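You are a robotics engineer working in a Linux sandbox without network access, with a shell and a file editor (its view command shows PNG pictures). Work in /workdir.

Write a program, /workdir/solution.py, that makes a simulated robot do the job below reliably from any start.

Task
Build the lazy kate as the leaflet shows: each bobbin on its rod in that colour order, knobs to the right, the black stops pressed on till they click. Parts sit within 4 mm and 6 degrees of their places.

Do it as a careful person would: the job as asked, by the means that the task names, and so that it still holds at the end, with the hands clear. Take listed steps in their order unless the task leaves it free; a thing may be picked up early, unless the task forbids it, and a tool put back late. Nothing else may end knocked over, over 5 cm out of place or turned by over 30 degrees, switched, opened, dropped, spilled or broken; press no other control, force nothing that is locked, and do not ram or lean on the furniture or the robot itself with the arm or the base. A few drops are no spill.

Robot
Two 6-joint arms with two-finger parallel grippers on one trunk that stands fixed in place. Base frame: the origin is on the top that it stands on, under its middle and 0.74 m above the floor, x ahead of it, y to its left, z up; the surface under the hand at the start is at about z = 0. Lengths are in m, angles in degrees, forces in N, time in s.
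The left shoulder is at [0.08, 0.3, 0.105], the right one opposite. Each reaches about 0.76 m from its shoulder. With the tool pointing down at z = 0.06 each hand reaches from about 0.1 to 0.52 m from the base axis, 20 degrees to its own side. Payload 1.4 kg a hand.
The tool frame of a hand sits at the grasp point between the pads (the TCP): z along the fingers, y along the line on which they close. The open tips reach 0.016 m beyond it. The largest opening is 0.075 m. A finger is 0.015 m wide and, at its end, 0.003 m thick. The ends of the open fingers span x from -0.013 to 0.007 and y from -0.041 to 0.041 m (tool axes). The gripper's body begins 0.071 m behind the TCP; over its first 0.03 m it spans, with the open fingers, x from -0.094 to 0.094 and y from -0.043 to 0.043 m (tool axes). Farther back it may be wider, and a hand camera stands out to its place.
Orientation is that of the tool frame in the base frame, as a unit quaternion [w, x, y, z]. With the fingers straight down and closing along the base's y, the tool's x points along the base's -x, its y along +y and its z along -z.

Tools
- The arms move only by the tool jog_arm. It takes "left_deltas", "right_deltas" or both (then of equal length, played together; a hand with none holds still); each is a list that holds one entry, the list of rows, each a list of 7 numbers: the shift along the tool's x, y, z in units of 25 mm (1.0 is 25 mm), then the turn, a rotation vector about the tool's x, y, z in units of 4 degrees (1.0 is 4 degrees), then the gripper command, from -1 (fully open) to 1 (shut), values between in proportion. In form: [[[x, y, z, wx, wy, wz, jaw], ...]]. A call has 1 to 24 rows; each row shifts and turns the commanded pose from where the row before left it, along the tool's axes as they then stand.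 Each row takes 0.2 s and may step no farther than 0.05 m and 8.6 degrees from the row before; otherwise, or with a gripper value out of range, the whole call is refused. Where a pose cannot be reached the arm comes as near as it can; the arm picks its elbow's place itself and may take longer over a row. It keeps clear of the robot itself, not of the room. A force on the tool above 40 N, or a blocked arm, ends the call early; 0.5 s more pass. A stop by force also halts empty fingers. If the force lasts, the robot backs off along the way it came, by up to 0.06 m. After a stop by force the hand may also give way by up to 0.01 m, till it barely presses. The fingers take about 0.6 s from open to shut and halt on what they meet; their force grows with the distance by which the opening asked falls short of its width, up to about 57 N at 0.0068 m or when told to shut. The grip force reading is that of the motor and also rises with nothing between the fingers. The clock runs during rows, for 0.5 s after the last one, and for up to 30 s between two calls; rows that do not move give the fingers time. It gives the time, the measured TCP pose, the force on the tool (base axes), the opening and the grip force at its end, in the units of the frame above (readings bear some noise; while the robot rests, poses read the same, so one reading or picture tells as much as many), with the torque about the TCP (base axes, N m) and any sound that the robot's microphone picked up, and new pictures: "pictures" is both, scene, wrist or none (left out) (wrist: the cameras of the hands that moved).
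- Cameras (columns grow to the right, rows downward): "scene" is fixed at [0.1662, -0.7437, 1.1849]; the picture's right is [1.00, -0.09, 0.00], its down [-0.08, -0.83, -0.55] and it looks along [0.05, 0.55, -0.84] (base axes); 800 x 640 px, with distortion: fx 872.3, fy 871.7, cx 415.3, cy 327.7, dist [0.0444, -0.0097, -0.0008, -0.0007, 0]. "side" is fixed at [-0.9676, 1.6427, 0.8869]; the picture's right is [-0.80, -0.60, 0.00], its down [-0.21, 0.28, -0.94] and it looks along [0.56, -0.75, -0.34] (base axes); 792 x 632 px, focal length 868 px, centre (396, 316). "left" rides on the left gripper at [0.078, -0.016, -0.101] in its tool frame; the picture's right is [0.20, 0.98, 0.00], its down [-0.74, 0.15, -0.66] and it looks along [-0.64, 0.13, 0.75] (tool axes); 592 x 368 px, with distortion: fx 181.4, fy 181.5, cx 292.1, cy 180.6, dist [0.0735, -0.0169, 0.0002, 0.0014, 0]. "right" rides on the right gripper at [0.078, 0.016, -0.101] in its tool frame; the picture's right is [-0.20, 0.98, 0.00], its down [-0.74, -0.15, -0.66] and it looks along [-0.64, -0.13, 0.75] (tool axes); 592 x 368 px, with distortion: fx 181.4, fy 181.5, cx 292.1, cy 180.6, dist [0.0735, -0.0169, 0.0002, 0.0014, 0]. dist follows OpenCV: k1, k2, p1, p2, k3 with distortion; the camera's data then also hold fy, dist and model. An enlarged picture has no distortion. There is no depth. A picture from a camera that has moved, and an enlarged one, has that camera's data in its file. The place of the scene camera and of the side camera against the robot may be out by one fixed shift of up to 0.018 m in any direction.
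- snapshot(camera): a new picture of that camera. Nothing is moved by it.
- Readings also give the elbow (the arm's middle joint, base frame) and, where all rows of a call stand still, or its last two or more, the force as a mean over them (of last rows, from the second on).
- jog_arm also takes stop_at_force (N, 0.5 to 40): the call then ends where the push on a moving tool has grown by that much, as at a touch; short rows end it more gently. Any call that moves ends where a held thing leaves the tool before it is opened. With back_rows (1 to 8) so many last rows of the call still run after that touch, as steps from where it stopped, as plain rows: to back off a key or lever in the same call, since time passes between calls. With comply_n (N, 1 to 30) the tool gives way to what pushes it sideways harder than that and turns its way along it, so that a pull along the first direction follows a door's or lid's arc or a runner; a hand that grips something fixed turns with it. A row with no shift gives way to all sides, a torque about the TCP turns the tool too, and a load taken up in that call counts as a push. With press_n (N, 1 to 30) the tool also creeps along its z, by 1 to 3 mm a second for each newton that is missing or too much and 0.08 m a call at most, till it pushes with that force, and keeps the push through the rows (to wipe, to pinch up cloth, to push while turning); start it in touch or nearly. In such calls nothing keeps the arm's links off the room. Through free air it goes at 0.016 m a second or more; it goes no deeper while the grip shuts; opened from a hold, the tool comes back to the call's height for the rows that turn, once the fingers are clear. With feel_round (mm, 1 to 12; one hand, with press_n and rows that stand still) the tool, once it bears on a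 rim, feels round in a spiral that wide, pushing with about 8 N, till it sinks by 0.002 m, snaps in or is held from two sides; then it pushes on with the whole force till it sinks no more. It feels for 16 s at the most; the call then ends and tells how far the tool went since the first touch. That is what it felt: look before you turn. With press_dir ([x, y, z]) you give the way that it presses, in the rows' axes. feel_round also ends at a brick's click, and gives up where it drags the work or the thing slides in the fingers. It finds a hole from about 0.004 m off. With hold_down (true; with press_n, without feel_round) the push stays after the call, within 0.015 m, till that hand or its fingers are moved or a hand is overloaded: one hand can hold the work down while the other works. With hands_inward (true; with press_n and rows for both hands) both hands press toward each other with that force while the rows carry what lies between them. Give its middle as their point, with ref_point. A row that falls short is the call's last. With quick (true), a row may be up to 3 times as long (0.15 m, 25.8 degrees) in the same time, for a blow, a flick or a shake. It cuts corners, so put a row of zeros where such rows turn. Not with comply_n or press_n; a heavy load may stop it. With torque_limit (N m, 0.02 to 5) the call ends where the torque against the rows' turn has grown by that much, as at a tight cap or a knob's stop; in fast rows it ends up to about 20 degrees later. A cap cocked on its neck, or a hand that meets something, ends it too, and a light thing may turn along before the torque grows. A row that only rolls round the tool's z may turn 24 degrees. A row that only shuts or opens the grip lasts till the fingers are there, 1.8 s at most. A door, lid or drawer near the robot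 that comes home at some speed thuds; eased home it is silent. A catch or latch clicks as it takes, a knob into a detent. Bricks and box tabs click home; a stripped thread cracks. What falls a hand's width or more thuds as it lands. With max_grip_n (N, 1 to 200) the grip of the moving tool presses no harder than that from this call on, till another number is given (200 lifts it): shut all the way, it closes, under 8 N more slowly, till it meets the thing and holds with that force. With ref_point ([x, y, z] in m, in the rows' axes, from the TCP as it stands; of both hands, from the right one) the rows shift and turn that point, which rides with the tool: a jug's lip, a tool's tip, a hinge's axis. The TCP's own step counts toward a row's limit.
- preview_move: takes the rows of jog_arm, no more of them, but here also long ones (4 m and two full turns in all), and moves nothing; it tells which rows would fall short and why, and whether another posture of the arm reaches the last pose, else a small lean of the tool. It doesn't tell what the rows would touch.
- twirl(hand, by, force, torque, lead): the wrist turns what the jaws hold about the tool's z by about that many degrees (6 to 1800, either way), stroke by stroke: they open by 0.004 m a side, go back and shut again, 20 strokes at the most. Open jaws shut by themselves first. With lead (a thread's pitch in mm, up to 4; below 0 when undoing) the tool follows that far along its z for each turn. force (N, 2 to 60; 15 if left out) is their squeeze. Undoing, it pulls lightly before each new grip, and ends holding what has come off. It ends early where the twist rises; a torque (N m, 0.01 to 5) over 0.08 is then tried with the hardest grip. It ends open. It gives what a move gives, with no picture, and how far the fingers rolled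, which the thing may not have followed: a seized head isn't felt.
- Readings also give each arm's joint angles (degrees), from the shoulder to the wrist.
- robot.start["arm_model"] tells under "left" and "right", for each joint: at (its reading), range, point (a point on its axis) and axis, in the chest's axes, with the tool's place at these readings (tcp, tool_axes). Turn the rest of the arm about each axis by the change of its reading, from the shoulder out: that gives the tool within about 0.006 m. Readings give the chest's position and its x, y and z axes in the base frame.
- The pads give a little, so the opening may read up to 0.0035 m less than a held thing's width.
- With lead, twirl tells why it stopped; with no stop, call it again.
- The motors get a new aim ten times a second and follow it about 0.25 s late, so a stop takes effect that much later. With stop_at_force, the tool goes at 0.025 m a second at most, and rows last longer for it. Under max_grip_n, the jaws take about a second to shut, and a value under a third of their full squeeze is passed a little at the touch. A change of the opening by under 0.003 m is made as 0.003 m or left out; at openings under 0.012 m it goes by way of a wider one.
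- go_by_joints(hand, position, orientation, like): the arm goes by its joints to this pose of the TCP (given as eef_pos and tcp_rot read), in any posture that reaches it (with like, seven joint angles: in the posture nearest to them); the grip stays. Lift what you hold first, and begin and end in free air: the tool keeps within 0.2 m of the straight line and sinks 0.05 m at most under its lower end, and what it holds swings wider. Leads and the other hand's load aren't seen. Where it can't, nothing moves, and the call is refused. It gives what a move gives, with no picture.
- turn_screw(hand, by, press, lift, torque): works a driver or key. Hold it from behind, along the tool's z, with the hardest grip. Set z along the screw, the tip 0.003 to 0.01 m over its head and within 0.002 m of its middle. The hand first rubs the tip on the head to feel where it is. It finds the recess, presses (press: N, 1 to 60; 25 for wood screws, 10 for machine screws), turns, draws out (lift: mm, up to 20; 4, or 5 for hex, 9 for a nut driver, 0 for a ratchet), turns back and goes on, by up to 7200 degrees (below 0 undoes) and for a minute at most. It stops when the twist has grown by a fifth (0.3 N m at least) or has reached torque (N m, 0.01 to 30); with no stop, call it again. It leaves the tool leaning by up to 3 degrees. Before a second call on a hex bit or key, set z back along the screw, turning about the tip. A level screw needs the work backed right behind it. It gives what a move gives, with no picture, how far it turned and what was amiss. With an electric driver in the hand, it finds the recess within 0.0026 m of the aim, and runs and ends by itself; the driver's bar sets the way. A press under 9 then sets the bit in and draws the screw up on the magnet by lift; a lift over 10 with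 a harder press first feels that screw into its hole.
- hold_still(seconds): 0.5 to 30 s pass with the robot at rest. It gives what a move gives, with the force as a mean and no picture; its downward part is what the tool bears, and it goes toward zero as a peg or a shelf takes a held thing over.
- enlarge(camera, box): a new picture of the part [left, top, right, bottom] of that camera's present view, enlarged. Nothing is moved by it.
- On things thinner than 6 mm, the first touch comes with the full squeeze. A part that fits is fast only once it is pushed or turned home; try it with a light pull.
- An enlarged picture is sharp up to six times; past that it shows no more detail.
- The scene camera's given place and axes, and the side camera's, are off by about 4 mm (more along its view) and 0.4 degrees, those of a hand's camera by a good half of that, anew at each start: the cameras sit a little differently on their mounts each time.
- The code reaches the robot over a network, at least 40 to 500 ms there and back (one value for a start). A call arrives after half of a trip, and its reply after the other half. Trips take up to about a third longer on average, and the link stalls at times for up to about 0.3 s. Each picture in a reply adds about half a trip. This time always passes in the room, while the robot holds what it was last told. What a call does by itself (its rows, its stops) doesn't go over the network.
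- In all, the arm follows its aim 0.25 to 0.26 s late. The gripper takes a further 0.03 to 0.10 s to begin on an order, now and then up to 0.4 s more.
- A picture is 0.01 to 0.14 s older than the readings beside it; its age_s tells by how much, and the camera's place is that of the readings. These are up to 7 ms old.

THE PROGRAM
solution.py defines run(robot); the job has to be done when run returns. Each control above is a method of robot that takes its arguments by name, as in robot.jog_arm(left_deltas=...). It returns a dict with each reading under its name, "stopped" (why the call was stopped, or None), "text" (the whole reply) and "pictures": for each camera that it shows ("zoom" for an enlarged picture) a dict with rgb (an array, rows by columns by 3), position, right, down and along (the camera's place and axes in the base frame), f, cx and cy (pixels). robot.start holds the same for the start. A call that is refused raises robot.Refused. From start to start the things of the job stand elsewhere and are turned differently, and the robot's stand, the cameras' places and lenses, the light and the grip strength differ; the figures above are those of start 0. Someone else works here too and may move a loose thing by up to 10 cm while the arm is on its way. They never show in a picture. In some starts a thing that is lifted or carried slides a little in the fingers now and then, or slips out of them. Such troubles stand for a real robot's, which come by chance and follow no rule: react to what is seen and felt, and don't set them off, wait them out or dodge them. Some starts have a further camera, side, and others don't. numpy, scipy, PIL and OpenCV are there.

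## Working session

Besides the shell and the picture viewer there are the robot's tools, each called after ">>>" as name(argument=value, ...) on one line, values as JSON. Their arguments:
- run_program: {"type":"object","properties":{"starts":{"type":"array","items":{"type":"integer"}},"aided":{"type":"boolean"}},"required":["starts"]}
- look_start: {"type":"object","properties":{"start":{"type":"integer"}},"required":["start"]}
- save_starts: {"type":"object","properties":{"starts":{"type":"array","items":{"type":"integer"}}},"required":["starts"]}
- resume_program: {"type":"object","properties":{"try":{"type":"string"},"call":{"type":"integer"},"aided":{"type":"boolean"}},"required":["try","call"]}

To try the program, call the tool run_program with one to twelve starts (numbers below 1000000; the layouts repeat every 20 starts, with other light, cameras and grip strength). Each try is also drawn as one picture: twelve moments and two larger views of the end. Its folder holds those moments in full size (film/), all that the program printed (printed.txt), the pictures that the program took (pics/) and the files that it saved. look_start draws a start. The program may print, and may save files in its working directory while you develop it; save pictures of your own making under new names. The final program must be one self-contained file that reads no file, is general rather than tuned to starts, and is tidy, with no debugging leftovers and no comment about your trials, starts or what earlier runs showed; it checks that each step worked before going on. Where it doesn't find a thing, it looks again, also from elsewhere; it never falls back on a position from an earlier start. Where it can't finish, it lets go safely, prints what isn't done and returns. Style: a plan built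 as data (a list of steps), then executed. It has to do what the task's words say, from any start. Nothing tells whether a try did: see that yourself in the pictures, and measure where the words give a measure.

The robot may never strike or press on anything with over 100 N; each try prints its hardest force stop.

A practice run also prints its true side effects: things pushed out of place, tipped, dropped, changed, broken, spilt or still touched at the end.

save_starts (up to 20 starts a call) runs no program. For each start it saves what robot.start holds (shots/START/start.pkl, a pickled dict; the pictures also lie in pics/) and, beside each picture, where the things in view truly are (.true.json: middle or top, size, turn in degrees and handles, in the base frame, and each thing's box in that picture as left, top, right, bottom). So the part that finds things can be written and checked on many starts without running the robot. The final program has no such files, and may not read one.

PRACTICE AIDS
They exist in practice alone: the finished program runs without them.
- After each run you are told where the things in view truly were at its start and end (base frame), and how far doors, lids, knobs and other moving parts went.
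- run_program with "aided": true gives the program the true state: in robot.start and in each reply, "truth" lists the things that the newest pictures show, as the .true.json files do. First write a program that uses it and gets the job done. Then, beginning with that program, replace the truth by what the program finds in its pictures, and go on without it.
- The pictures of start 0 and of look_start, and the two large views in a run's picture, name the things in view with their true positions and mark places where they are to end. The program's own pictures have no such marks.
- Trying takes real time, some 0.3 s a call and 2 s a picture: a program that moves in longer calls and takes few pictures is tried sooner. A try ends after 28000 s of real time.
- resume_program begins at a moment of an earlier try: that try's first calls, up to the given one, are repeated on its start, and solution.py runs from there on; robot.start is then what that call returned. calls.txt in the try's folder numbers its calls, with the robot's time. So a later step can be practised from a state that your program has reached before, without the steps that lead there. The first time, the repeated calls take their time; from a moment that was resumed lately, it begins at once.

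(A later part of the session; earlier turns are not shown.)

```bash
cd /workdir && wc -l src/*.py && cat build.py && cat src/f_job.py
```

```text
  112 src/a_geometry.py
  139 src/b_shapes.py
  109 src/c_parts.py
  337 src/d_vision.py
  287 src/e_arms.py
  565 src/f_job.py
 1549 total
import sys,glob
src=''.join(open(f).read() for f in sorted(glob.glob('/workdir/src/*.py')))
if len(sys.argv)>1: src+=open('/workdir/hook.py').read()+open(sys.argv[1]).read()
open('/workdir/solution.py','w').write(src); compile(src,'solution.py','exec')


# ---------------------------------------------------------------- the kit

def end_grasp(side, lean, room):
    """Fingertips round a knob or a stop, leaning away from the board that will be `room` from its middle."""
    sin, cos = np.sin(lean * DEG), np.cos(lean * DEG)
    height = 7 * sin + 16 * cos - 6
    edge = 5.2 * cos + 16 * sin + (19 - height - 5.2 * sin + 16 * cos) * np.tan(max(42 - lean, 0) * DEG)
    return shift(0, side * (edge + 2 - room), height) @ aim(-90 * side, -lean * side)


def blunt_grasp(lean):
    """Fingertips round a knob, with their straight edges towards the board."""
    sin, cos = np.sin(lean * DEG), np.cos(lean * DEG)
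    return shift(0, 9 - 7 * cos - 16 * sin, 5.2 * sin + 16 * cos - 6) @ aim(-90, lean)


ROLLS = [turn(Y, angle) for angle in (0, -10, 10, -20, 20, -30, 30, -40, 40)]

# A kind of part: its width in the jaws, how far above a grasp the fingers are clear of it, the poses of the tool
# on it (best first) and the turns that leave it as it is.
Kind = namedtuple("Kind", "width headroom grasps turns")
BASE = Kind(None, None, [], [np.eye(4)])
BOARD = Kind(12, 42, [shift(x, 0, 17) @ aim(0, 0, lean) for x, lean in ((-10, 15), (-20, 22), (-30, 28), (0, 5))], [np.eye(4), turn(Z, 180)])
BOBBIN = Kind(44, 52, [shift(y=7) @ aim(-90, lean) for lean in (-33, -26, -18, -10)],
              ROLLS + [turn(Z, 180) @ roll for roll in ROLLS])
ROD = Kind(22, 30, [end_grasp(-1, 25, 12), end_grasp(-1, 20, 12), blunt_grasp(24), blunt_grasp(18), end_grasp(-1, 15, 12),
                    blunt_grasp(30)], ROLLS)
STOP = Kind(22, 30, [end_grasp(1, lean, 9.6) for lean in (38, 45, 30, 24)], ROLLS)
POST = Kind(12, 62, [shift(z=36) @ aim(-90, lean) @ shift(-1, 0, -16) for lean in (-20, -28, -10, 0)],
            [np.eye(4), turn(Z, 180)])

BOARD_Z = SLOT_FLOOR + 31
ROD_Z = BOARD_Z + HOLE_Z
KNOB_Y = -SLOT_Y - 6 - 12
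STOP_Y = SLOT_Y + 6 + 10
FAR, MIDDLE, NEAR = SLOT_X + HOLE_PITCH, SLOT_X, SLOT_X - HOLE_PITCH


def drawn(tip_y, x=0.0, z=0.0):
    """A rod against its seat when its tip is there, swivelled in the right board's hole."""
    hole, lever = shift(y=-SLOT_Y - KNOB_Y), max(tip_y + SLOT_Y, 50)
    return hole @ turn(X, z / lever / DEG) @ turn(Z, -x / lever / DEG) @ inv(hole) @ shift(y=tip_y - ROD_TIP - KNOB_Y)


# Each part: its kind and shape, its cradle (against the tray) and its seat (against the base).
KIT = {
    "base": (BASE, base_shape(), (0, 0, 18), (0, 0, 0)),
    "right board": (BOARD, board_shape(), (2, 335, 39), (SLOT_X, -SLOT_Y, BOARD_Z)),
    "left board": (BOARD, board_shape(), (2, 395, 39), (SLOT_X, SLOT_Y, BOARD_Z)),
    "teal bobbin": (BOBBIN, bobbin_shape("teal"), (6.6, 165, 34.4), (FAR, 0, ROD_Z)),
    "yellow bobbin": (BOBBIN, bobbin_shape("yellow"), (-83.4, 165, 34.4), (MIDDLE, 0, ROD_Z)),
    "red bobbin": (BOBBIN, bobbin_shape("red"), (96.6, 165, 34.4), (NEAR, 0, ROD_Z)),
    "far rod": (ROD, rod_shape(), (-72.8, -376.8, 26.8), (FAR, KNOB_Y, ROD_Z)),
    "middle rod": (ROD, rod_shape(), (2.2, -376.8, 26.8), (MIDDLE, KNOB_Y, ROD_Z)),
    "near rod": (ROD, rod_shape(), (77.2, -376.8, 26.8), (NEAR, KNOB_Y, ROD_Z)),
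    "far stop": (STOP, stop_shape(), (14.2, 265.5, 18.5), (FAR, STOP_Y, ROD_Z)),
    "middle stop": (STOP, stop_shape(), (-40.8, 265.5, 18.5), (MIDDLE, STOP_Y, ROD_Z)),
    "near stop": (STOP, stop_shape(), (-95.8, 265.5, 18.5), (NEAR, STOP_Y, ROD_Z)),
    "post": (POST, post_shape(), (92.2, 265.1, 10), (POST_X, 0, POST_FLOOR)),
}


class Part(Node):
    def __init__(self, name, kind, shape, cradle, seat, tray):
        super().__init__(name, shift(*cradle), shape, tray)
        self.kind, self.seat = kind, shift(*seat)
        self.round = kind.turns[-1][1, 1] ** 2 > 0.99 and len(kind.turns) > 2
        self.cradle = self.lay = self.local
        self.placing = self.grasp = np.eye(4)

    def upright(self):
        """Its pose, with no roll about the axis if it is round."""
        return level(self.T) if self.round else self.T

    def corners(self, margin=0):
        """The corners of a box round it, in the base frame."""
        low, high = self.shape.skin.min(0), self.shape.skin.max(0)
        return apply(self.T, (low + high) / 2 + SIGNS * ((high - low) / 2 + margin * MM))

    def askew(self):
        """Whether it has slid far from where the fingers took it."""
        return bool(np.any(np.greater(gap(inv(self.local), self.grasp), (12, 14))))

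    def miss(self):
        """How far it is from its seat: millimetres and degrees, in the base's axes."""
        T = inv(self.base.T @ self.seat) @ self.T
        if self.round:
            T = level(T)
        return min((pose_twist(T @ symmetry) / spread(1, 1) for symmetry in self.kind.turns),
                   key=lambda twist: np.linalg.norm(twist[3:]))


# ---------------------------------------------------------------- handling

class Job(Rig):
    def __init__(self, robot):
        super().__init__(robot)
        self.tray = self.world.add(Node("tray", shift(330, 0, 0), tray_shape()), spread(0, 0))
        self.world.add(Scenery("surroundings", np.eye(4), surroundings_shape(), self.tray))
        self.parts = {name: self.world.add(Part(name, *entry, self.tray), spread(0, 0)) for name, entry in KIT.items()}
        self.base = self.parts["base"]
        for part in self.parts.values():
            part.base = self.base
        self.things = [self.tray, *self.parts.values()]

    def look(self, *shots, fingers=False):
        """Take pictures and correct the world by them; the base may have been pushed, and a held part may have slid."""
        self.views = [self.picture(*shot) for shot in shots]
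        self.support = self.world.fit(self.views, self.things + self.hands * fingers)
        self.refit(self.base, spread((5, 5, 0), (0, 0, 2.5)), enough=0.55)
        for hand in self.hands:
            if hand.held:
                self.refit(hand.held, spread((5, 0.3, 5), (0.5, 4, 0.5)), hand.T)
                self.refit(hand.held, spread((14, 0.3, 14), (0.5, 14, 0.5)), hand.T, 0.66)

    def borne_out(self, part):
        """The share of the part's edges that the last pictures showed where they were expected."""
        found, total = self.support.get(part, (0, 0))
        return found / total if total >= 15 else np.nan

    def refit(self, part, deviation, frame=None, enough=0.78, guess=None):
        """Where the last pictures bear a part out poorly, try whether it fits them clearly better nearby."""
        if not self.borne_out(part) < enough:
            return False
        kept, (found, total) = self.world.memento(), self.support[part]
        if guess is not None:
            part.local = inv(part.parent.T) @ guess
        self.world.loosen(part, deviation, frame)
        better = self.world.fit(self.views, [part]).get(part, (0, 0))
        if better[0] - 0.4 * better[1] <= found - 0.3 * total + 3:
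            self.world.restore(kept)
            return False
        self.support[part] = better
        log("REFIT", part.name, (found, total), better, tw(inv(kept[0][self.world.nodes.index(part)]) @ part.local))
        return True

    def on_base(self, *points):
        return apply(self.base.T, np.array(points) * MM)

    def stir_base(self, mm):
        self.world.loosen(self.base, spread((mm, mm, 0), (0, 0, mm / 2)))

    def rating(self, hand, poses, ignore=(), opening=None, room=4):
        """How far inside the joints' ranges and how free of other things the hand is at these poses."""
        slack = min(hand.slack(T) for T in poses)
        if slack < 2:
            return slack - 100
        free = min(self.clearance(hand, T, ignore, opening, room) for T in poses)
        return min(slack, 12) + 6 * (free - room)

    def choose(self, hand, poses):
        """The first of these poses that suits the hand, or else the least bad."""
        return max(enumerate(poses), key=lambda pair: self.rating(hand, [pair[1]], room=14) - 0.3 * pair[0])[1]

    def plan_grasp(self, hand, part, stations):
        """The grasp, and the part's turns for picking and placing it, that suit both ends of the way."""
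        opening, start = part.kind.width + 14, part.upright()
        ends = [[self.base.T @ part.seat @ station for station in stations], [start, start @ shift(z=part.kind.headroom)]]
        best = (-np.inf,)
        for order, grasp in enumerate(part.kind.grasps):
            choice = []
            for frames, room in zip(ends, (2, 3)):
                top = (-np.inf,)
                for rank, symmetry in enumerate(part.kind.turns):
                    cost = np.linalg.norm(rotvec(symmetry)) / (20 * DEG)
                    if top[0] < 12 - cost:
                        poses = [frame @ symmetry @ grasp for frame in frames]
                        top = max(top, (self.rating(hand, poses, [part, *self.hands, self.left.links, self.right.links], opening, room) - cost, rank))
                choice.append(top)
            score = choice[0][0] + choice[1][0] - order
            best = max(best, (score, order, choice[1][1], choice[0][1]))
            if score > 22 - order:
                break
        if best[0] < -60:
            raise Setback(f"the {part.name} can't be reached")
        return part.kind.grasps[best[1]], part.kind.turns[best[2]], part.kind.turns[best[3]]

    def grasp(self, hand, part, stations):
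        """Look at the part from close by and shut the fingers on it."""
        grasp, picking, part.placing = self.plan_grasp(hand, part, stations)
        above = shift(z=part.kind.headroom) @ grasp
        hand.asked_opening = part.kind.width + 14
        self.travel(hand, part.upright() @ picking @ above)
        self.world.loosen(part, spread((1, 1, 0.3), (0.3, 0.1, 1)))
        self.look((hand.camera,), (hand.camera, part.corners(6), 4))
        self.refit(part, spread((6, 6, 0.5), (0.5, 0.1, 6)))
        if self.borne_out(part) < 0.4:
            raise Setback(f"the {part.name} isn't where it was")
        part.local = inv(part.parent.T) @ part.upright() @ picking
        part.grasp, part.lay = grasp, inv(self.tray.T) @ part.T
        self.move({hand: [part.T @ above, part.T @ shift(z=8) @ grasp, part.T @ shift(z=1) @ grasp]}, 8)
        self.settle(hand, part.T @ grasp, 1.3, 1)
        self.grip(hand, 0)
        if not hand.grips(part):
            raise Setback(f"the fingers missed the {part.name}")
        self.world.hand_over(part, hand)
        self.world.loosen(part, spread(0.8, 1.2))
        hand.held = part

    def fetch(self, hand, part, stations):
        """Get the part well into the fingers, laying it down first if it has slid far in them."""
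        if hand.held is part and part.round and part.askew():
            self.put_back(hand)
        if hand.held is not part:
            self.grasp(hand, part, stations)
            self.move({hand: [hand.feasible(shift(z=26) @ hand.T, 1)]}, 7)
            self.look((hand.camera, part.corners(12), 3))
            if self.refit(part, spread(2, 3), enough=0.85, guess=self.tray.T @ part.lay) and part.askew():
                self.release(hand, spread(2, 2), self.tray)
                raise Setback(f"the {part.name} stayed behind")

    def put_back(self, hand):
        """Lay a round part into its cradle."""
        part = hand.held
        poses = [self.tray.T @ part.cradle @ symmetry @ inv(part.local) for symmetry in part.kind.turns]
        goal = hand.feasible(max(poses, key=lambda T: self.rating(hand, [shift(z=8) @ T, shift(z=30) @ T])), 2)
        self.travel(hand, hand.feasible(shift(z=30) @ goal, 1))
        self.look((hand.camera,))
        self.move({hand: [shift(z=1.5) @ goal]}, 4)
        self.settle(hand, shift(z=1) @ goal, 1.3, 1.5)
        self.release(hand, spread(2, 2), self.tray)
        self.world.put(part, self.tray, part.cradle, spread((1.5, 3, 0.5), (1, 0.1, 2)))

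    def release(self, hand, deviation, onto=None):
        """Open the fingers, leaving the part to the base, and draw them up off it."""
        part, hand.held = hand.held, None
        self.world.hand_over(part, onto or self.base)
        self.world.loosen(part, deviation)
        away = shift(*(part.T[:3, 2] * part.kind.headroom)) @ hand.T
        self.grip(hand, part.kind.width + 12)
        self.move({hand: [hand.feasible(away, 1)]}, 10)

    def holding(self, part, offset=np.eye(4)):
        """The pose of the hand at which the part that it holds is offset so from its seat."""
        return self.base.T @ part.seat @ offset @ part.placing @ inv(part.local)

    def line_up(self, part, offset, shots, point=np.eye(4), mm=0.9, degrees=0.6):
        """Look and correct till a point of the held part is where it belongs at this offset from its seat."""
        def miss():
            return np.array(gap(part.T @ point, self.holding(part, offset) @ part.local @ point))

        hand = part.parent
        for attempt in range(4):
            self.world.loosen(part, spread(0.15, 0.15))
            self.look(*shots())
            seen = miss()
            if part.round and part.askew() and np.linalg.norm(part.miss()[:3]) > 15 and seen[0] > 8:
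                raise Setback(f"the {part.name} has slid in the fingers")
            self.settle(hand, self.holding(part, offset), mm, degrees, part.local @ point)
            log("line up", part.name, seen, miss())
            if np.all(seen < (4, 2.5)) and np.all(miss() < (1.5 * mm + 0.3 * attempt, 2 * degrees + 0.3 * attempt)):
                return
        raise Setback(f"the {part.name} couldn't be lined up")

    def bear_down(self, part, newtons):
        """Press the held part onto its seat, and ease off."""
        hand = part.parent
        self.move({hand: [hand.pushing(self.holding(part), -newtons * Z, part.T[:3, 3])] * 3}, 4)
        self.move({hand: [hand.T]}, 6)

    def check(self, *parts, mm=3.2):
        for part in parts:
            self.refit(part, spread(4, 3))
            miss = part.miss()
            log("check", part.name, miss, self.support.get(part))
            if np.any(np.abs(miss[:3]) > mm) or np.abs(miss[3:]).max() > 4:
                raise Setback(f"the {part.name} isn't in its place")

    def watch_from(self, hand, places, points, work):
        """Send the free hand to the pose, of these against the base, that shows the points while the other hand is at `work`."""
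        def merit(rank):
            with hand.supposed_at(poses[rank]):
                view = 25 * self.in_sight(hand.camera, points) + self.elbow_room()
            return self.rating(hand, [poses[rank]], room=12) + view - 0.3 * rank

        hand.asked_opening = 5
        poses = [hand.feasible(self.base.T @ place, 5) for place in places]
        with (self.left if hand is self.right else self.right).supposed_at(work):
            best = max(range(len(poses)), key=merit)
            log("watch", hand.name, best, np.array([merit(k) for k in range(len(poses))]))
        if np.any(np.greater(gap(hand.T, poses[best]), (8, 4))):
            self.travel(hand, poses[best])

    def around(self, x, y, z, size):
        """The corners of a box on the base."""
        return self.on_base(*((x, y, z) + SIGNS * size / 2))

    # ------------------------------------------------------------ the steps

    def find_kit(self):
        view = self.lenses[self.scene]
        guides = [self.tray, self.base] + [part for part in self.parts.values() if part.kind is BOBBIN]
        found = self.world.search(view, guides, 180, 5, (-8, -4, 0, 4, 8), 3)
        self.world.put(self.tray, None, found[0][1], spread((6, 6, 0.3), (0.05, 0.05, 2)))
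        for part in self.parts.values():
            self.world.loosen(part, spread((0.7, 0.7, 0.15), (0.05, 0.05, 0.3)))
        self.world.fit([view], self.things)
        self.world.fit(list(self.lenses.values()), self.things)
        for hand, other, y in ((self.right, self.left, 260), (self.left, self.right, -260)):
            hand.asked_opening = 30
            self.travel(other, self.choose(other, [self.base.T @ shift(0, y, 115) @ aim(0, 0, lean) for lean in (10, 20, 30)]))
            self.travel(hand, self.choose(hand, [self.base.T @ shift(0, np.sign(y) * -20, 75) @ aim(0, 0, lean)
                                                 for lean in (0, 10, 20, 30)]))
            self.look((hand.camera,), (other.camera,))
            self.look((hand.camera, hand.T[:3, 3], 1.8), fingers=True)

    def stand_board(self, board):
        """Dip one corner into the slot, draw it to the slot's wall and end, then swing the board down."""
        def tipped(x, y, depth, pitch, roll):
            return shift(x - 100, y, 12 - depth - 31) @ turn(Y, -pitch) @ turn(X, roll) @ shift(100, 0, 31)

        def shots():
            slot = self.around(SLOT_X, slot_y, 38, (220, 0, 75))
            return (left.camera, slot, 1.7), (right.camera, slot, 2.5)

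        def look_again():
            self.world.loosen(board, spread(0.5, 1))
            self.stir_base(1)
            self.look(*shots())

        left, right = self.hands
        hover = tipped(4, -2, -5, 7, -5)
        self.fetch(left, board, [tipped(4, -2, -30, 7, -5), np.eye(4)])
        corner = inv(board.placing) @ shift(-100, 0, -31)
        slot_y = board.seat[1, 3] / MM
        self.watch_from(right, [shift(20, slot_y - away, 95) @ aim(yaw, lean, 15) for away in (180, 205, 230)
                                for yaw, lean in ((50, 15), (35, 10), (20, 0))],
                        self.around(SLOT_X, slot_y - 9, 30, (200, 0, 30)), self.holding(board))
        self.travel(left, self.holding(board, tipped(4, -2, -20, 7, -5)))
        self.stir_base(0.5)
        self.look((left.camera,), (right.camera,))
        self.move({left: [self.holding(board, hover)]}, 5)
        self.line_up(board, hover, shots, corner)
        self.nudge(left, [self.holding(board, tipped(*station)) for station in (
            (4, -2, 3, 7, -5), (4, 2.5, 4, 7, -5), (4, 1, 6, 7, -2), (4, 0, 8, 6, 0))], 1.5)
        look_again()
        depth = 10 - (inv(self.base.T) @ board.T @ corner)[2, 3] / MM
        log("dipped", depth, board.miss())
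        if depth < 2.5:
            raise Setback(f"the {board.name} didn't find its slot")
        for newtons in (2, 4.5, 7):
            pull, point = -newtons * self.base.T[:3, 0], (board.T @ corner)[:3, 3]
            self.move({left: [left.pushing(self.holding(board, tipped(0, 0, depth, pitch, 0)), share * pull, point)
                              for depth, pitch, share in ((8, 5.5, 1), (8, 0, 1), (15, 0, 0.3))]}, 1.5)
            self.bear_down(board, 12)
            log("swung", newtons, board.miss())
            if board.miss()[2] < 3:
                break
        look_again()
        self.check(board)
        self.release(left, spread(0.3, 0.7))
        self.look(*shots())
        self.check(board)

    def tip(self, rod):
        """Millimetres from the middle of the rod's seat to its tip, in the base's axes."""
        return apply(inv(self.base.T) @ rod.T, ROD_TIP * MM * Y) / MM - rod.seat[:3, 3] / MM * (1, 0, 1)

    def from_right(self):
        return self.right.camera, self.on_base((-90, -57, 90), (115, -57, 10)), 2.5

    def from_left(self, rod):
        return self.left.camera, self.around(rod.seat[0, 3] / MM, 60, 40, (100, 0, 60)), 3

    def start_rod(self, rod):
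        """Put the rod's tip into its hole in the right board."""
        def shots():
            return (left.camera, [rod.T[:3, 3], *self.on_base((x, 30, 60))], 2.5), self.from_right()

        left, right = self.hands
        x = rod.seat[0, 3] / MM
        self.fetch(right, rod, [drawn(-75), np.eye(4)])
        self.watch_from(left, [shift(x - 10, -10, 105) @ aim(yaw, 0, lean) for yaw, lean in ((-20, 25), (-20, 35), (-35, 30), (-20, 15))],
                        self.around(x, -75, 66, (20, 40, 0)), self.holding(rod, drawn(-47)))
        self.travel(right, self.holding(rod, drawn(-75)))
        self.look((left.camera,), (right.camera,))
        self.move({right: [self.holding(rod, drawn(-61))]}, 5)
        self.line_up(rod, drawn(-61), shots, shift(y=ROD_TIP))
        self.nudge(right, [self.holding(rod, drawn(-48))], 2.5)
        self.stir_base(0.5)
        self.world.loosen(rod, spread(0.2, 0.3))
        self.look(*shots())
        log("started", self.tip(rod), rod.miss())
        if self.tip(rod)[1] < -53:
            self.move({right: [self.holding(rod, drawn(-70))]}, 5)
            raise Setback(f"the {rod.name} didn't enter the right board")

    def thread_bobbin(self, bobbin, rod):
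        """Hold the bobbin between the boards, push the rod into it and leave it hanging there."""
        def shots():
            return (left.camera, bobbin.corners(25), 2), self.from_right(), (self.scene, bobbin.corners(40), 6)

        left, right = self.hands
        if self.tip(rod)[1] > -46:
            self.move({right: [self.holding(rod, drawn(-49))]}, 3)
            self.settle(right, self.holding(rod, drawn(-49)), 1.5, 1.5)
        self.fetch(left, bobbin, [shift(z=55), np.eye(4)])
        if np.linalg.norm(bobbin.miss()[:3]) > 20:
            self.travel(left, self.holding(bobbin, shift(z=55)))
            self.line_up(bobbin, shift(z=52), shots, mm=1.1, degrees=0.8)
            for aside in (0, -3, 3):
                self.nudge(left, [self.holding(bobbin, shift(0, aside, height)) for height in (52, 36)], 4)
                log("between", aside, bobbin.miss())
                if bobbin.miss()[2] < 41:
                    break
                self.move({left: [self.holding(bobbin, shift(0, aside, 54))]}, 5)
            else:
                raise Setback(f"the {bobbin.name} didn't go between the boards")
            self.nudge(left, [self.holding(bobbin, shift(y=aside))], 6)
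        self.line_up(bobbin, np.eye(4), shots, mm=1.3, degrees=0.9)
        last = next((y for y in range(30, -15, -5) if self.clearance(right, self.holding(rod, drawn(y)), self.things) > 12), -15)
        for depth in (-25, last):
            self.move({right: [self.holding(rod, drawn(depth))]}, 4)
            if self.tip(rod)[1] < depth - 8:
                raise Setback(f"the {rod.name} didn't enter the {bobbin.name}")
        self.stir_base(0.5)
        self.world.loosen(rod, spread(0.3, 0.5))
        self.look(*shots())
        log("threaded", depth, self.tip(rod), rod.miss(), bobbin.miss())
        if self.tip(rod)[1] < depth - 10:
            raise Setback(f"the {rod.name} didn't enter the {bobbin.name}")
        self.check(bobbin, mm=(4, 7, 4))
        self.release(left, spread(1, 1))

    def push_home(self, bobbin, rod):
        """Steer the rod's tip, which the bobbin hides, through the left board till the knob is home."""
        def shots():
            self.hang(bobbin, rod)
            camera, points, zoom = self.from_left(rod)
            return (camera, [*points, *self.on_base((x, -57, 70))], zoom), self.from_right()

        left, right = self.hands
        x = rod.seat[0, 3] / MM
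        if right.held is not rod:
            self.grasp(right, rod, [np.eye(4)])
        self.watch_from(left, [shift(x, 125, 85) @ aim(-90, -lean, roll) for lean, roll in ((35, 0), (35, 15), (25, 0), (35, -15))],
                        self.around(x, 60, ROD_Z, (16, 0, 16)), self.holding(rod))
        for aside, above in ((0, 0.4), (0, 2), (1.5, 0.4), (-1.5, 0.4), (0, -1)):
            if self.tip(rod)[1] > 52:
                break
            self.move({right: [self.holding(rod, drawn(39, aside, above))]}, 4)
            self.world.loosen(rod, spread(0.3, 0.7))
            self.line_up(rod, drawn(39, aside, above), shots, shift(y=ROD_TIP), 1.1, 1)
            self.nudge(right, [self.holding(rod, drawn(58, aside, above))], 2.5)
            log("second hole", self.tip(rod))
        if self.tip(rod)[1] <= 52:
            raise Setback(f"the {rod.name} didn't enter the left board")
        self.move({right: [self.holding(rod, shift(y=4))]}, 3)
        self.stir_base(1)
        self.world.loosen(rod, spread(0.3, 0.5))
        self.look(*shots())
        self.check(rod, mm=4)
        self.move({right: [right.T]})
        self.release(right, spread(0.5, 0.7))
        self.world.hand_over(bobbin, self.base)

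    def hang(self, bobbin, rod):
        """The bobbin rides on the rod, somewhere between the boards."""
        axis = level(rod.T)
        along = apply(inv(axis), self.on_base((0, 1.5, ROD_Z))[0])[1] / MM
        self.world.put(bobbin, rod, inv(rod.T) @ axis @ shift(0, along, -1.2), spread((0.3, 1.5, 0.15), (0.15, 0, 0.3)))

    def press_stop(self, stop, rod):
        """Hold the rod by its knob and press the stop onto its tip till it clicks."""
        def shots():
            return [self.from_left(rod)]

        left, right = self.hands
        if right.held is not rod:
            self.grasp(right, rod, [np.eye(4)])
            self.stir_base(1)
        self.fetch(left, stop, [shift(y=35), np.eye(4)])
        self.travel(left, self.holding(stop, shift(y=35)))
        self.look((left.camera,), *shots())
        self.move({left: [self.holding(stop, shift(y=18))]}, 5)
        self.line_up(stop, shift(y=18), shots)
        clicks, along = self.clicks, self.base.T[:3, 1]
        self.nudge(left, [self.holding(stop, shift(y=2))], 2)
        self.world.loosen(stop, spread(0.3, 0.7))
        self.stir_base(1)
        self.look(*shots())
        log("on tip", stop.miss(), rod.miss())
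        if stop.miss()[1] - rod.miss()[1] < 10:
            places = {left: self.holding(stop, shift(y=2)), right: self.holding(rod)}
            for newtons in range(8, 29, 4):
                paths = {hand: [hand.pushing(places[hand], sign * newtons * along, hand.held.T[:3, 3])] * 2
                         for hand, sign in ((left, -1), (right, 1))}
                if not self.move(paths, 6) or self.clicks > clicks:
                    break
            self.move({left: [self.holding(stop)], right: [self.holding(rod)]}, 10)
        if self.clicks == clicks:
            self.move({left: [self.holding(stop, shift(y=30))]}, 4)
            raise Setback(f"the {stop.name} didn't click")
        self.release(left, spread(1, 1))
        self.release(right, spread(0.5, 0.5))
        self.stir_base(1.5)
        self.look(*shots(), (right.camera, rod.corners(20), 3))
        self.check(stop, rod)

    def plant_post(self, post):
        """Lower the post into its hole, lifting and aiming anew where it meets the rim."""
        def shots():
            return [(hand.camera, self.around(POST_X, 0, 40, (50, 50, 80)), 4) for hand in self.hands]

        left, right = self.hands
        rim = 10 - POST_FLOOR
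        self.fetch(left, post, [shift(z=rim + 18), np.eye(4)])
        self.watch_from(right, [shift(x, -225, 75) @ aim(yaw, 25, lean) for lean in (0, 15) for x, yaw in ((-110, 80), (-100, 60), (-90, 45))],
                        self.around(POST_X, -8, 25, (20, 0, 26)), self.holding(post))
        self.travel(left, self.holding(post, shift(z=rim + 18)))
        self.look((left.camera,), (right.camera,))
        for x, y in ((0, 0), (0, 0), (0, 1), (0, -1), (1, 0), (-1, 0)):
            self.move({left: [self.holding(post, shift(x, y, rim + 4))]}, 5)
            self.world.loosen(post, spread(0.5, 0.7))
            self.line_up(post, shift(x, y, rim + 2.5), shots, mm=0.7)
            self.nudge(left, [self.holding(post, shift(x, y, rim - 7))], 1.5)
            log("dipped", post.miss())
            if post.miss()[2] < rim - 3.5:
                break
        else:
            raise Setback("the post didn't find its hole")
        self.move({left: [self.holding(post, shift(z=-1))]}, 2)
        self.bear_down(post, 8)
        self.stir_base(1)
        self.world.loosen(post, spread(1, 1))
        self.look(*shots())
        self.check(post)
        self.release(left, spread(0.5, 1))
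        self.look(*shots())
        self.check(post)

    def recover(self):
        """After a setback: give up what has left the fingers, and open and raise the empty hands."""
        for hand in self.hands:
            if hand.held and not hand.grips(hand.held):
                part, hand.held = hand.held, None
                self.world.put(part, self.tray, part.lay, spread(4, 4))
                log("LOST", part.name, hand.T[:3, 3] / MM)
                self.grip(hand, 40)
                self.look((self.scene,), (hand.camera,))
            if hand.held is None and hand.asked_opening == 0:
                self.grip(hand, min(hand.opening + 14, FULL_OPENING))


Step = namedtuple("Step", "action parts")
PLAN = [
    Step(Job.find_kit, []),
    Step(Job.stand_board, ["right board"]),
    Step(Job.stand_board, ["left board"]),
    Step(Job.start_rod, ["far rod"]),
    Step(Job.thread_bobbin, ["teal bobbin", "far rod"]),
    Step(Job.push_home, ["teal bobbin", "far rod"]),
    Step(Job.start_rod, ["middle rod"]),
    Step(Job.thread_bobbin, ["yellow bobbin", "middle rod"]),
    Step(Job.push_home, ["yellow bobbin", "middle rod"]),
    Step(Job.start_rod, ["near rod"]),
    Step(Job.thread_bobbin, ["red bobbin", "near rod"]),
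    Step(Job.push_home, ["red bobbin", "near rod"]),
    Step(Job.press_stop, ["far stop", "far rod"]),
    Step(Job.press_stop, ["middle stop", "middle rod"]),
    Step(Job.press_stop, ["near stop", "near rod"]),
    Step(Job.plant_post, ["post"]),
]
```

```bash
cd /workdir && cat src/e_arms.py
```

```text
# ---------------------------------------------------------------- the arms

JOINTS = [0, 1, 3, 4, 5, 6]
JOINT_DOUBT = np.array([1, 1, 1.2, 2.5, 2.2, 2.2]) * DEG
STIFFNESS = np.array([290, 290, 290, 13.5, 13.5, 13.5])  # N m per radian
PLAY = spread(1.0, 0.35)
FULL_OPENING = 75


class Hand(Node):
    """A gripper. Its unknowns are the offsets of the six joint readings and a play that changes as it moves."""
    size = 12

    def __init__(self, side, start):
        super().__init__(side, np.eye(4))
        model, chest = start["arm_model"][side], pose(start["chest position"], np.transpose(start["chest axes"]))
        self.zero, self.limits = np.radians(model["at"])[JOINTS], np.radians(model["range"])[JOINTS]
        self.pivots = apply(chest, np.array(model["point"])[JOINTS])
        self.axes = unit(np.array(model["axis"])[JOINTS]) @ chest[:3, :3].T
        self.home = chest @ pose(model["tcp"], square(np.transpose(model["tool_axes"])))
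        self.errors = np.zeros(12)
        self.read(start)
        self.command, self.asked_opening, self.held = self.reading, FULL_OPENING, None
        self.mount = inv(self.reading) @ camera_pose(start["pictures"][side])

    def chain(self, joints):
        """The tool's pose, its twist per joint and the joints' places."""
        R, t, axes, pivots = np.eye(3), np.zeros(3), [], []
        for axis, pivot, angle in zip(self.axes, self.pivots, joints - self.zero):
            axes.append(R @ axis)
            pivots.append(R @ pivot + t)
            R = R @ rot(axis * angle)
            t = pivots[-1] - R @ pivot
        T = pose(t, R) @ self.home
        return T, np.c_[np.cross(axes, T[:3, 3] - pivots) @ T[:3, :3], axes @ T[:3, :3]].T, np.array(pivots)

    def solve(self, T):
        """The joint readings at which the tool truly has this pose, or None."""
        joints = self.zero.copy()
        joints[0] = np.arctan2(*(T[1::-1, 3] - self.pivots[0, 1::-1]))
        for _ in range(50):
            now, jacobian, _ = self.chain(joints)
            miss = pose_twist(inv(now) @ T)
            if np.abs(miss).max() < 1e-4:
                return joints - self.errors[:6]
            step = np.linalg.solve(jacobian.T @ jacobian + 1e-5 * np.eye(6), jacobian.T @ miss)
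            joints += step * min(1, 0.5 / np.abs(step).max())
        return None

    def nearest(self, T, slack=3):
        """Joint readings within their ranges that put the tool at this place, turned as nearly as can be."""
        low, high = (self.limits + np.array([slack, -slack]) * DEG).T
        joints, weights = self.solve(T), np.repeat([1, 0.01], 3)
        if joints is not None and np.all((low <= joints) & (joints <= high)):
            return joints
        joints = np.clip(self.zero if joints is None else joints, low, high)
        for _ in range(30):
            now, jacobian, _ = self.chain(joints + self.errors[:6])
            jacobian, miss = weights[:, None] * jacobian, weights * pose_twist(inv(now) @ T)
            free = np.ones(6, bool)
            for _ in range(3):
                step = np.linalg.solve((jacobian * free).T @ (jacobian * free) + 2e-5 * np.eye(6), miss @ jacobian * free)
                free &= ~((joints <= low) & (step < 0) | (joints >= high) & (step > 0))
            joints = np.clip(joints + step * min(1, 0.3 / (np.abs(step).max() + 1e-9)), low, high)
        return joints

    def tool(self, joints):
        """The tool's true pose at these joint readings."""
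        return self.chain(joints + self.errors[:6])[0]

    def feasible(self, T, slack=3):
        return self.tool(self.nearest(T, slack))

    def pushing(self, T, force, point):
        """The pose to ask of the soft joints so that the tool stays at T while it pushes so at a point."""
        joints = self.nearest(T, 0)
        now, jacobian, _ = self.chain(joints + self.errors[:6])
        wrench = np.r_[force @ T[:3, :3], np.cross(point - T[:3, 3], force) @ T[:3, :3]]
        return T @ inv(now) @ self.tool(joints + wrench @ jacobian / STIFFNESS)

    def slack(self, T):
        """Degrees left to the nearest joint limit at this pose."""
        joints = self.solve(T)
        return -90 if joints is None else np.min([joints - self.limits[:, 0], self.limits[:, 1] - joints]) / DEG

    def error(self, joints):
        """The true pose of the tool as seen from the pose that is read."""
        return inv(self.chain(joints)[0]) @ self.chain(joints + self.errors[:6])[0] @ twist_pose(self.errors[6:])

    def reading_at(self, T):
        joints = self.solve(T)
        return T @ inv(self.error(self.joints if joints is None else joints))

    def presumed_command(self):
        """What the joints are aiming at after a call that fell short, as the force tells."""
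        if np.linalg.norm(self.force) < 10:
            return self.reading
        return self.reading_at(self.pushing(self.T, -self.force, self.T[:3, 3]))

    @contextmanager
    def supposed_at(self, T):
        """Within this block the world has the arm at another pose."""
        kept = self.local, self.shape, self.links.shape
        self.local, self.links.shape = T, link_shape(self.chain(self.nearest(T, 0))[2])
        self.shape = self.shape if self.held else gripper_shape(self.asked_opening)
        yield
        self.local, self.shape, self.links.shape = kept

    def grips(self, part):
        return -5 < self.opening - part.kind.width < 2

    def read(self, reply):
        w, *xyz = reply[self.name + "_tcp_rot"]
        self.reading = pose(reply[self.name + "_eef_pos"], Rotation.from_quat([*xyz, w]).as_matrix())
        self.joints = np.radians(reply[self.name + "_joint angles"])[JOINTS]
        self.force = np.array(reply[self.name + "_force"])
        self.opening = reply[self.name + "_grip_width"] / MM
        self.shape = gripper_shape(round(self.opening, 1))
        self.twists = np.c_[self.chain(self.joints + self.errors[:6])[1], np.eye(6)]
        self.restore(self.errors)

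    def basis(self):
        return self.twists

    def nudge(self, step):
        self.restore(self.errors + step)

    def memento(self):
        return self.errors

    def restore(self, memento):
        self.errors = memento
        self.local = self.reading @ self.error(self.joints)


class Setback(Exception):
    """Something didn't go as planned; the step is to be tried again."""


class Scenery(Node):
    """Something that is only in the way."""
    size = 0


class Rig:
    """The robot's motions and cameras, which keep the world model up to date."""

    def __init__(self, robot):
        self.robot, self.world, self.clicks = robot, World(), 0
        self.left, self.right = self.hands = [Hand(side, robot.start) for side in ("left", "right")]
        for hand in self.hands:
            self.world.add(hand, np.r_[JOINT_DOUBT, PLAY])
            hand.camera = self.world.add(Node(hand.name, hand.mount, parent=hand), spread(2, 0.25))
            hand.links = self.world.add(Scenery("links", np.eye(4), link_shape(hand.chain(hand.joints)[2])))
        self.scene = self.world.add(Node("scene", camera_pose(robot.start["pictures"]["scene"])), spread(7, 0.4))
        self.lenses = {camera: View(robot.start["pictures"][camera.name], camera)
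                       for camera in (self.scene, self.left.camera, self.right.camera)}

    def call(self, tool, **arguments):
        reply = getattr(self.robot, tool)(**arguments)
        self.clicks += len(re.findall("heard:.*(?:snap|click)", reply["text"]))
        for hand in self.hands:
            joints = hand.joints
            hand.read(reply)
            keep = np.r_[np.ones(6), np.full(6, np.exp(-np.linalg.norm(hand.joints - joints) / (50 * DEG)))]
            hand.restore(hand.errors * keep)
            self.world.cov[hand.slot] *= keep[:, None]
            self.world.cov[:, hand.slot] *= keep
            self.world.loosen(hand, np.r_[np.zeros(6), PLAY * np.sqrt(1.01 - keep[-1] ** 2)])
            hand.links.shape = link_shape(hand.chain(hand.joints)[2])
        return reply

    def play(self, tracks):
        """Send each hand along its list of commanded poses; tells whether all of them were within reach."""
        count = max(map(len, tracks.values()))
        for first in range(0, count, 24):
            pieces = {hand: [hand.command] + [track[min(k, len(track) - 1)] for k in range(first, min(first + 24, count))]
                      for hand, track in tracks.items()}
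            rows = {hand.name + "_deltas": [[[*(pose_twist(inv(A) @ B) / spread(25, 4)).tolist(),
                                              1 - 2 * hand.asked_opening / FULL_OPENING]
                                             for A, B in zip(piece, piece[1:])]] for hand, piece in pieces.items()}
            reply = self.call("jog_arm", **rows)
            short = [hand for hand in pieces if reply["stopped"] or f"{hand.name} hand out of reach" in reply["text"]]
            for hand, piece in pieces.items():
                hand.command = hand.presumed_command() if hand in short else piece[-1]
            if reply["stopped"]:
                raise Setback(reply["stopped"])
            for hand in self.hands:
                if hand.held and not hand.grips(hand.held):
                    raise Setback(f"the {hand.held.name} slipped from the fingers")
            if short:
                return False
        return True

    def move(self, paths, speed=25):
        """Move the hands through true poses, by at most `speed` millimetres a row."""
        return self.play({hand: glide([hand.command] + [hand.reading_at(T) for T in path], speed, min(speed / 3, 8))
                          for hand, path in paths.items()})

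    def nudge(self, hand, goals, speed):
        """As `move`, but reckoned from where the hand has come to rest, so that its lag is kept out."""
        lag = hand.command @ inv(hand.reading)
        self.play({hand: glide([hand.command] + [lag @ hand.reading_at(T) for T in goals], speed, speed / 2)})

    def settle(self, hand, goal, mm=1.0, degrees=0.6, point=np.eye(4)):
        """Work a point that rides with the hand towards its goal against the joints' friction; ease off if it is held up."""
        command, first = hand.command, gap(hand.T @ point, goal @ point)[0]
        for _ in range(4):
            miss = gap(hand.T @ point, goal @ point)
            if miss[0] < mm and miss[1] < degrees:
                return
            share = np.clip(1 - 1 / max(miss[0], 1), 0.55, 1)
            self.play({hand: glide([hand.command, hand.command @ inv(hand.T) @ blend(hand.T, goal, share)], 4, 2)})
        if gap(hand.T @ point, goal @ point)[0] > max(2 * mm, 0.7 * first):
            self.play({hand: glide([hand.command, command], 4, 2)})

    def grip(self, hand, opening):
        hand.asked_opening = opening
        self.play({hand: [hand.command] * 2})

    def clearance(self, hand, T, ignore=(), opening=None, limit=14):
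        """Millimetres between the hand at this pose, with what it holds, and all else."""
        points = apply(T, gripper_shape(round(hand.opening if opening is None else opening)).skin)
        if hand.held:
            points = np.vstack([points, apply(T @ hand.held.local, hand.held.shape.skin)])
        room = min(limit * MM, points[:, 2].min())
        for node in self.world.nodes:
            if node.shape is not None and node not in (hand, hand.links, hand.held, *ignore):
                room = node.shape.distance(points, node.T, room)
        return room / MM

    def elbow_room(self):
        """Millimetres between either gripper and the other arm, up to what the robot wants."""
        return min(other.links.shape.distance(apply(hand.T, hand.shape.skin), np.eye(4), 35 * MM)
                   for hand, other in (self.hands, self.hands[::-1])) / MM

    def in_sight(self, camera, points):
        """The share of these points that a camera sees."""
        lens, eye, local = self.lenses[camera], camera.T[:3, 3], apply(inv(camera.T), points)
        core, _, _, screened = self.world.cast(eye, unit(points - eye))
        free = np.minimum(core, screened) > np.linalg.norm(local, axis=1) - MM
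        return np.mean(free & (local[:, 2] > 0) & lens.inside(lens.pixels(local), 25))

    def route(self, hand, goal):
        """Poses that take the hand up, across by its joints and down to the goal, clear of all that is in the way."""
        opening = hand.opening if hand.held else max(hand.opening, hand.asked_opening)
        if hand.slack(goal) < 0:
            raise Setback(f"the {hand.name} hand can't reach its goal")
        rooms = [self.clearance(hand, T, opening=opening) - 3 for T in (hand.T, goal)]
        for margin in (10, 4, -5):
            for height in np.arange(max(hand.T[2, 3], goal[2, 3]), 0.26, 0.012):
                first, last = (hand.nearest(pose((*T[:2, 3], height), T[:3, :3])) for T in (hand.T, goal))
                count = int(max(np.abs(last - first).max() / (6 * DEG), gap(hand.tool(first), hand.tool(last))[0] / 22)) + 1
                across = [hand.tool(joints) for joints in np.linspace(first, last, count + 1)]
                up, down = glide([hand.T, across[0]], 22, 6)[:-1], glide([across[-1], goal], 22, 6)
                legs = (across, margin), (up, min(margin, rooms[0])), (down, min(margin, rooms[1]))
                if all(self.clearance(hand, T, opening=opening) >= room for leg, room in legs for T in leg):
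                    return [hand.feasible(T, 1) for T in up] + across + [hand.feasible(T, 1) for T in down[:-1]] + [goal]
        raise Setback(f"the {hand.name} hand has no free way")

    def travel(self, hand, goal):
        for _ in range(2):
            self.move({hand: self.route(hand, goal)}, 28)
            if np.any(np.greater(gap(hand.reading, hand.command), (6, 2.5))):
                hand.command = hand.reading
            if np.all(np.less(gap(hand.T, goal), (7, 3))):
                return
        raise Setback(f"the {hand.name} hand didn't get to its goal")

    def picture(self, camera, points=None, zoom=1.0):
        """A view from a camera, enlarged round these points by `zoom` at the most."""
        lens = self.lenses[camera]
        if points is None:
            picture = self.robot.snapshot(camera=camera.name)["pictures"][camera.name]
        else:
            uv = np.clip(lens.pixels(apply(inv(camera.T), np.atleast_2d(points))), 0, lens.extent)
            half = lens.extent / 2 * np.clip(np.max(1.1 * np.ptp(uv, axis=0) / lens.extent), 1 / zoom, 1)
            middle = np.clip((uv.min(0) + uv.max(0)) / 2, half, lens.extent - half)
            box = np.r_[middle - half, middle + half].tolist()
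            picture = self.robot.enlarge(camera=camera.name, box=box)["pictures"]["zoom"]
        if camera.parent is not None:
            hand = camera.parent
            hand.reading = camera_pose(picture) @ inv(hand.mount)
            hand.restore(hand.errors)
        return View(picture, camera)
```

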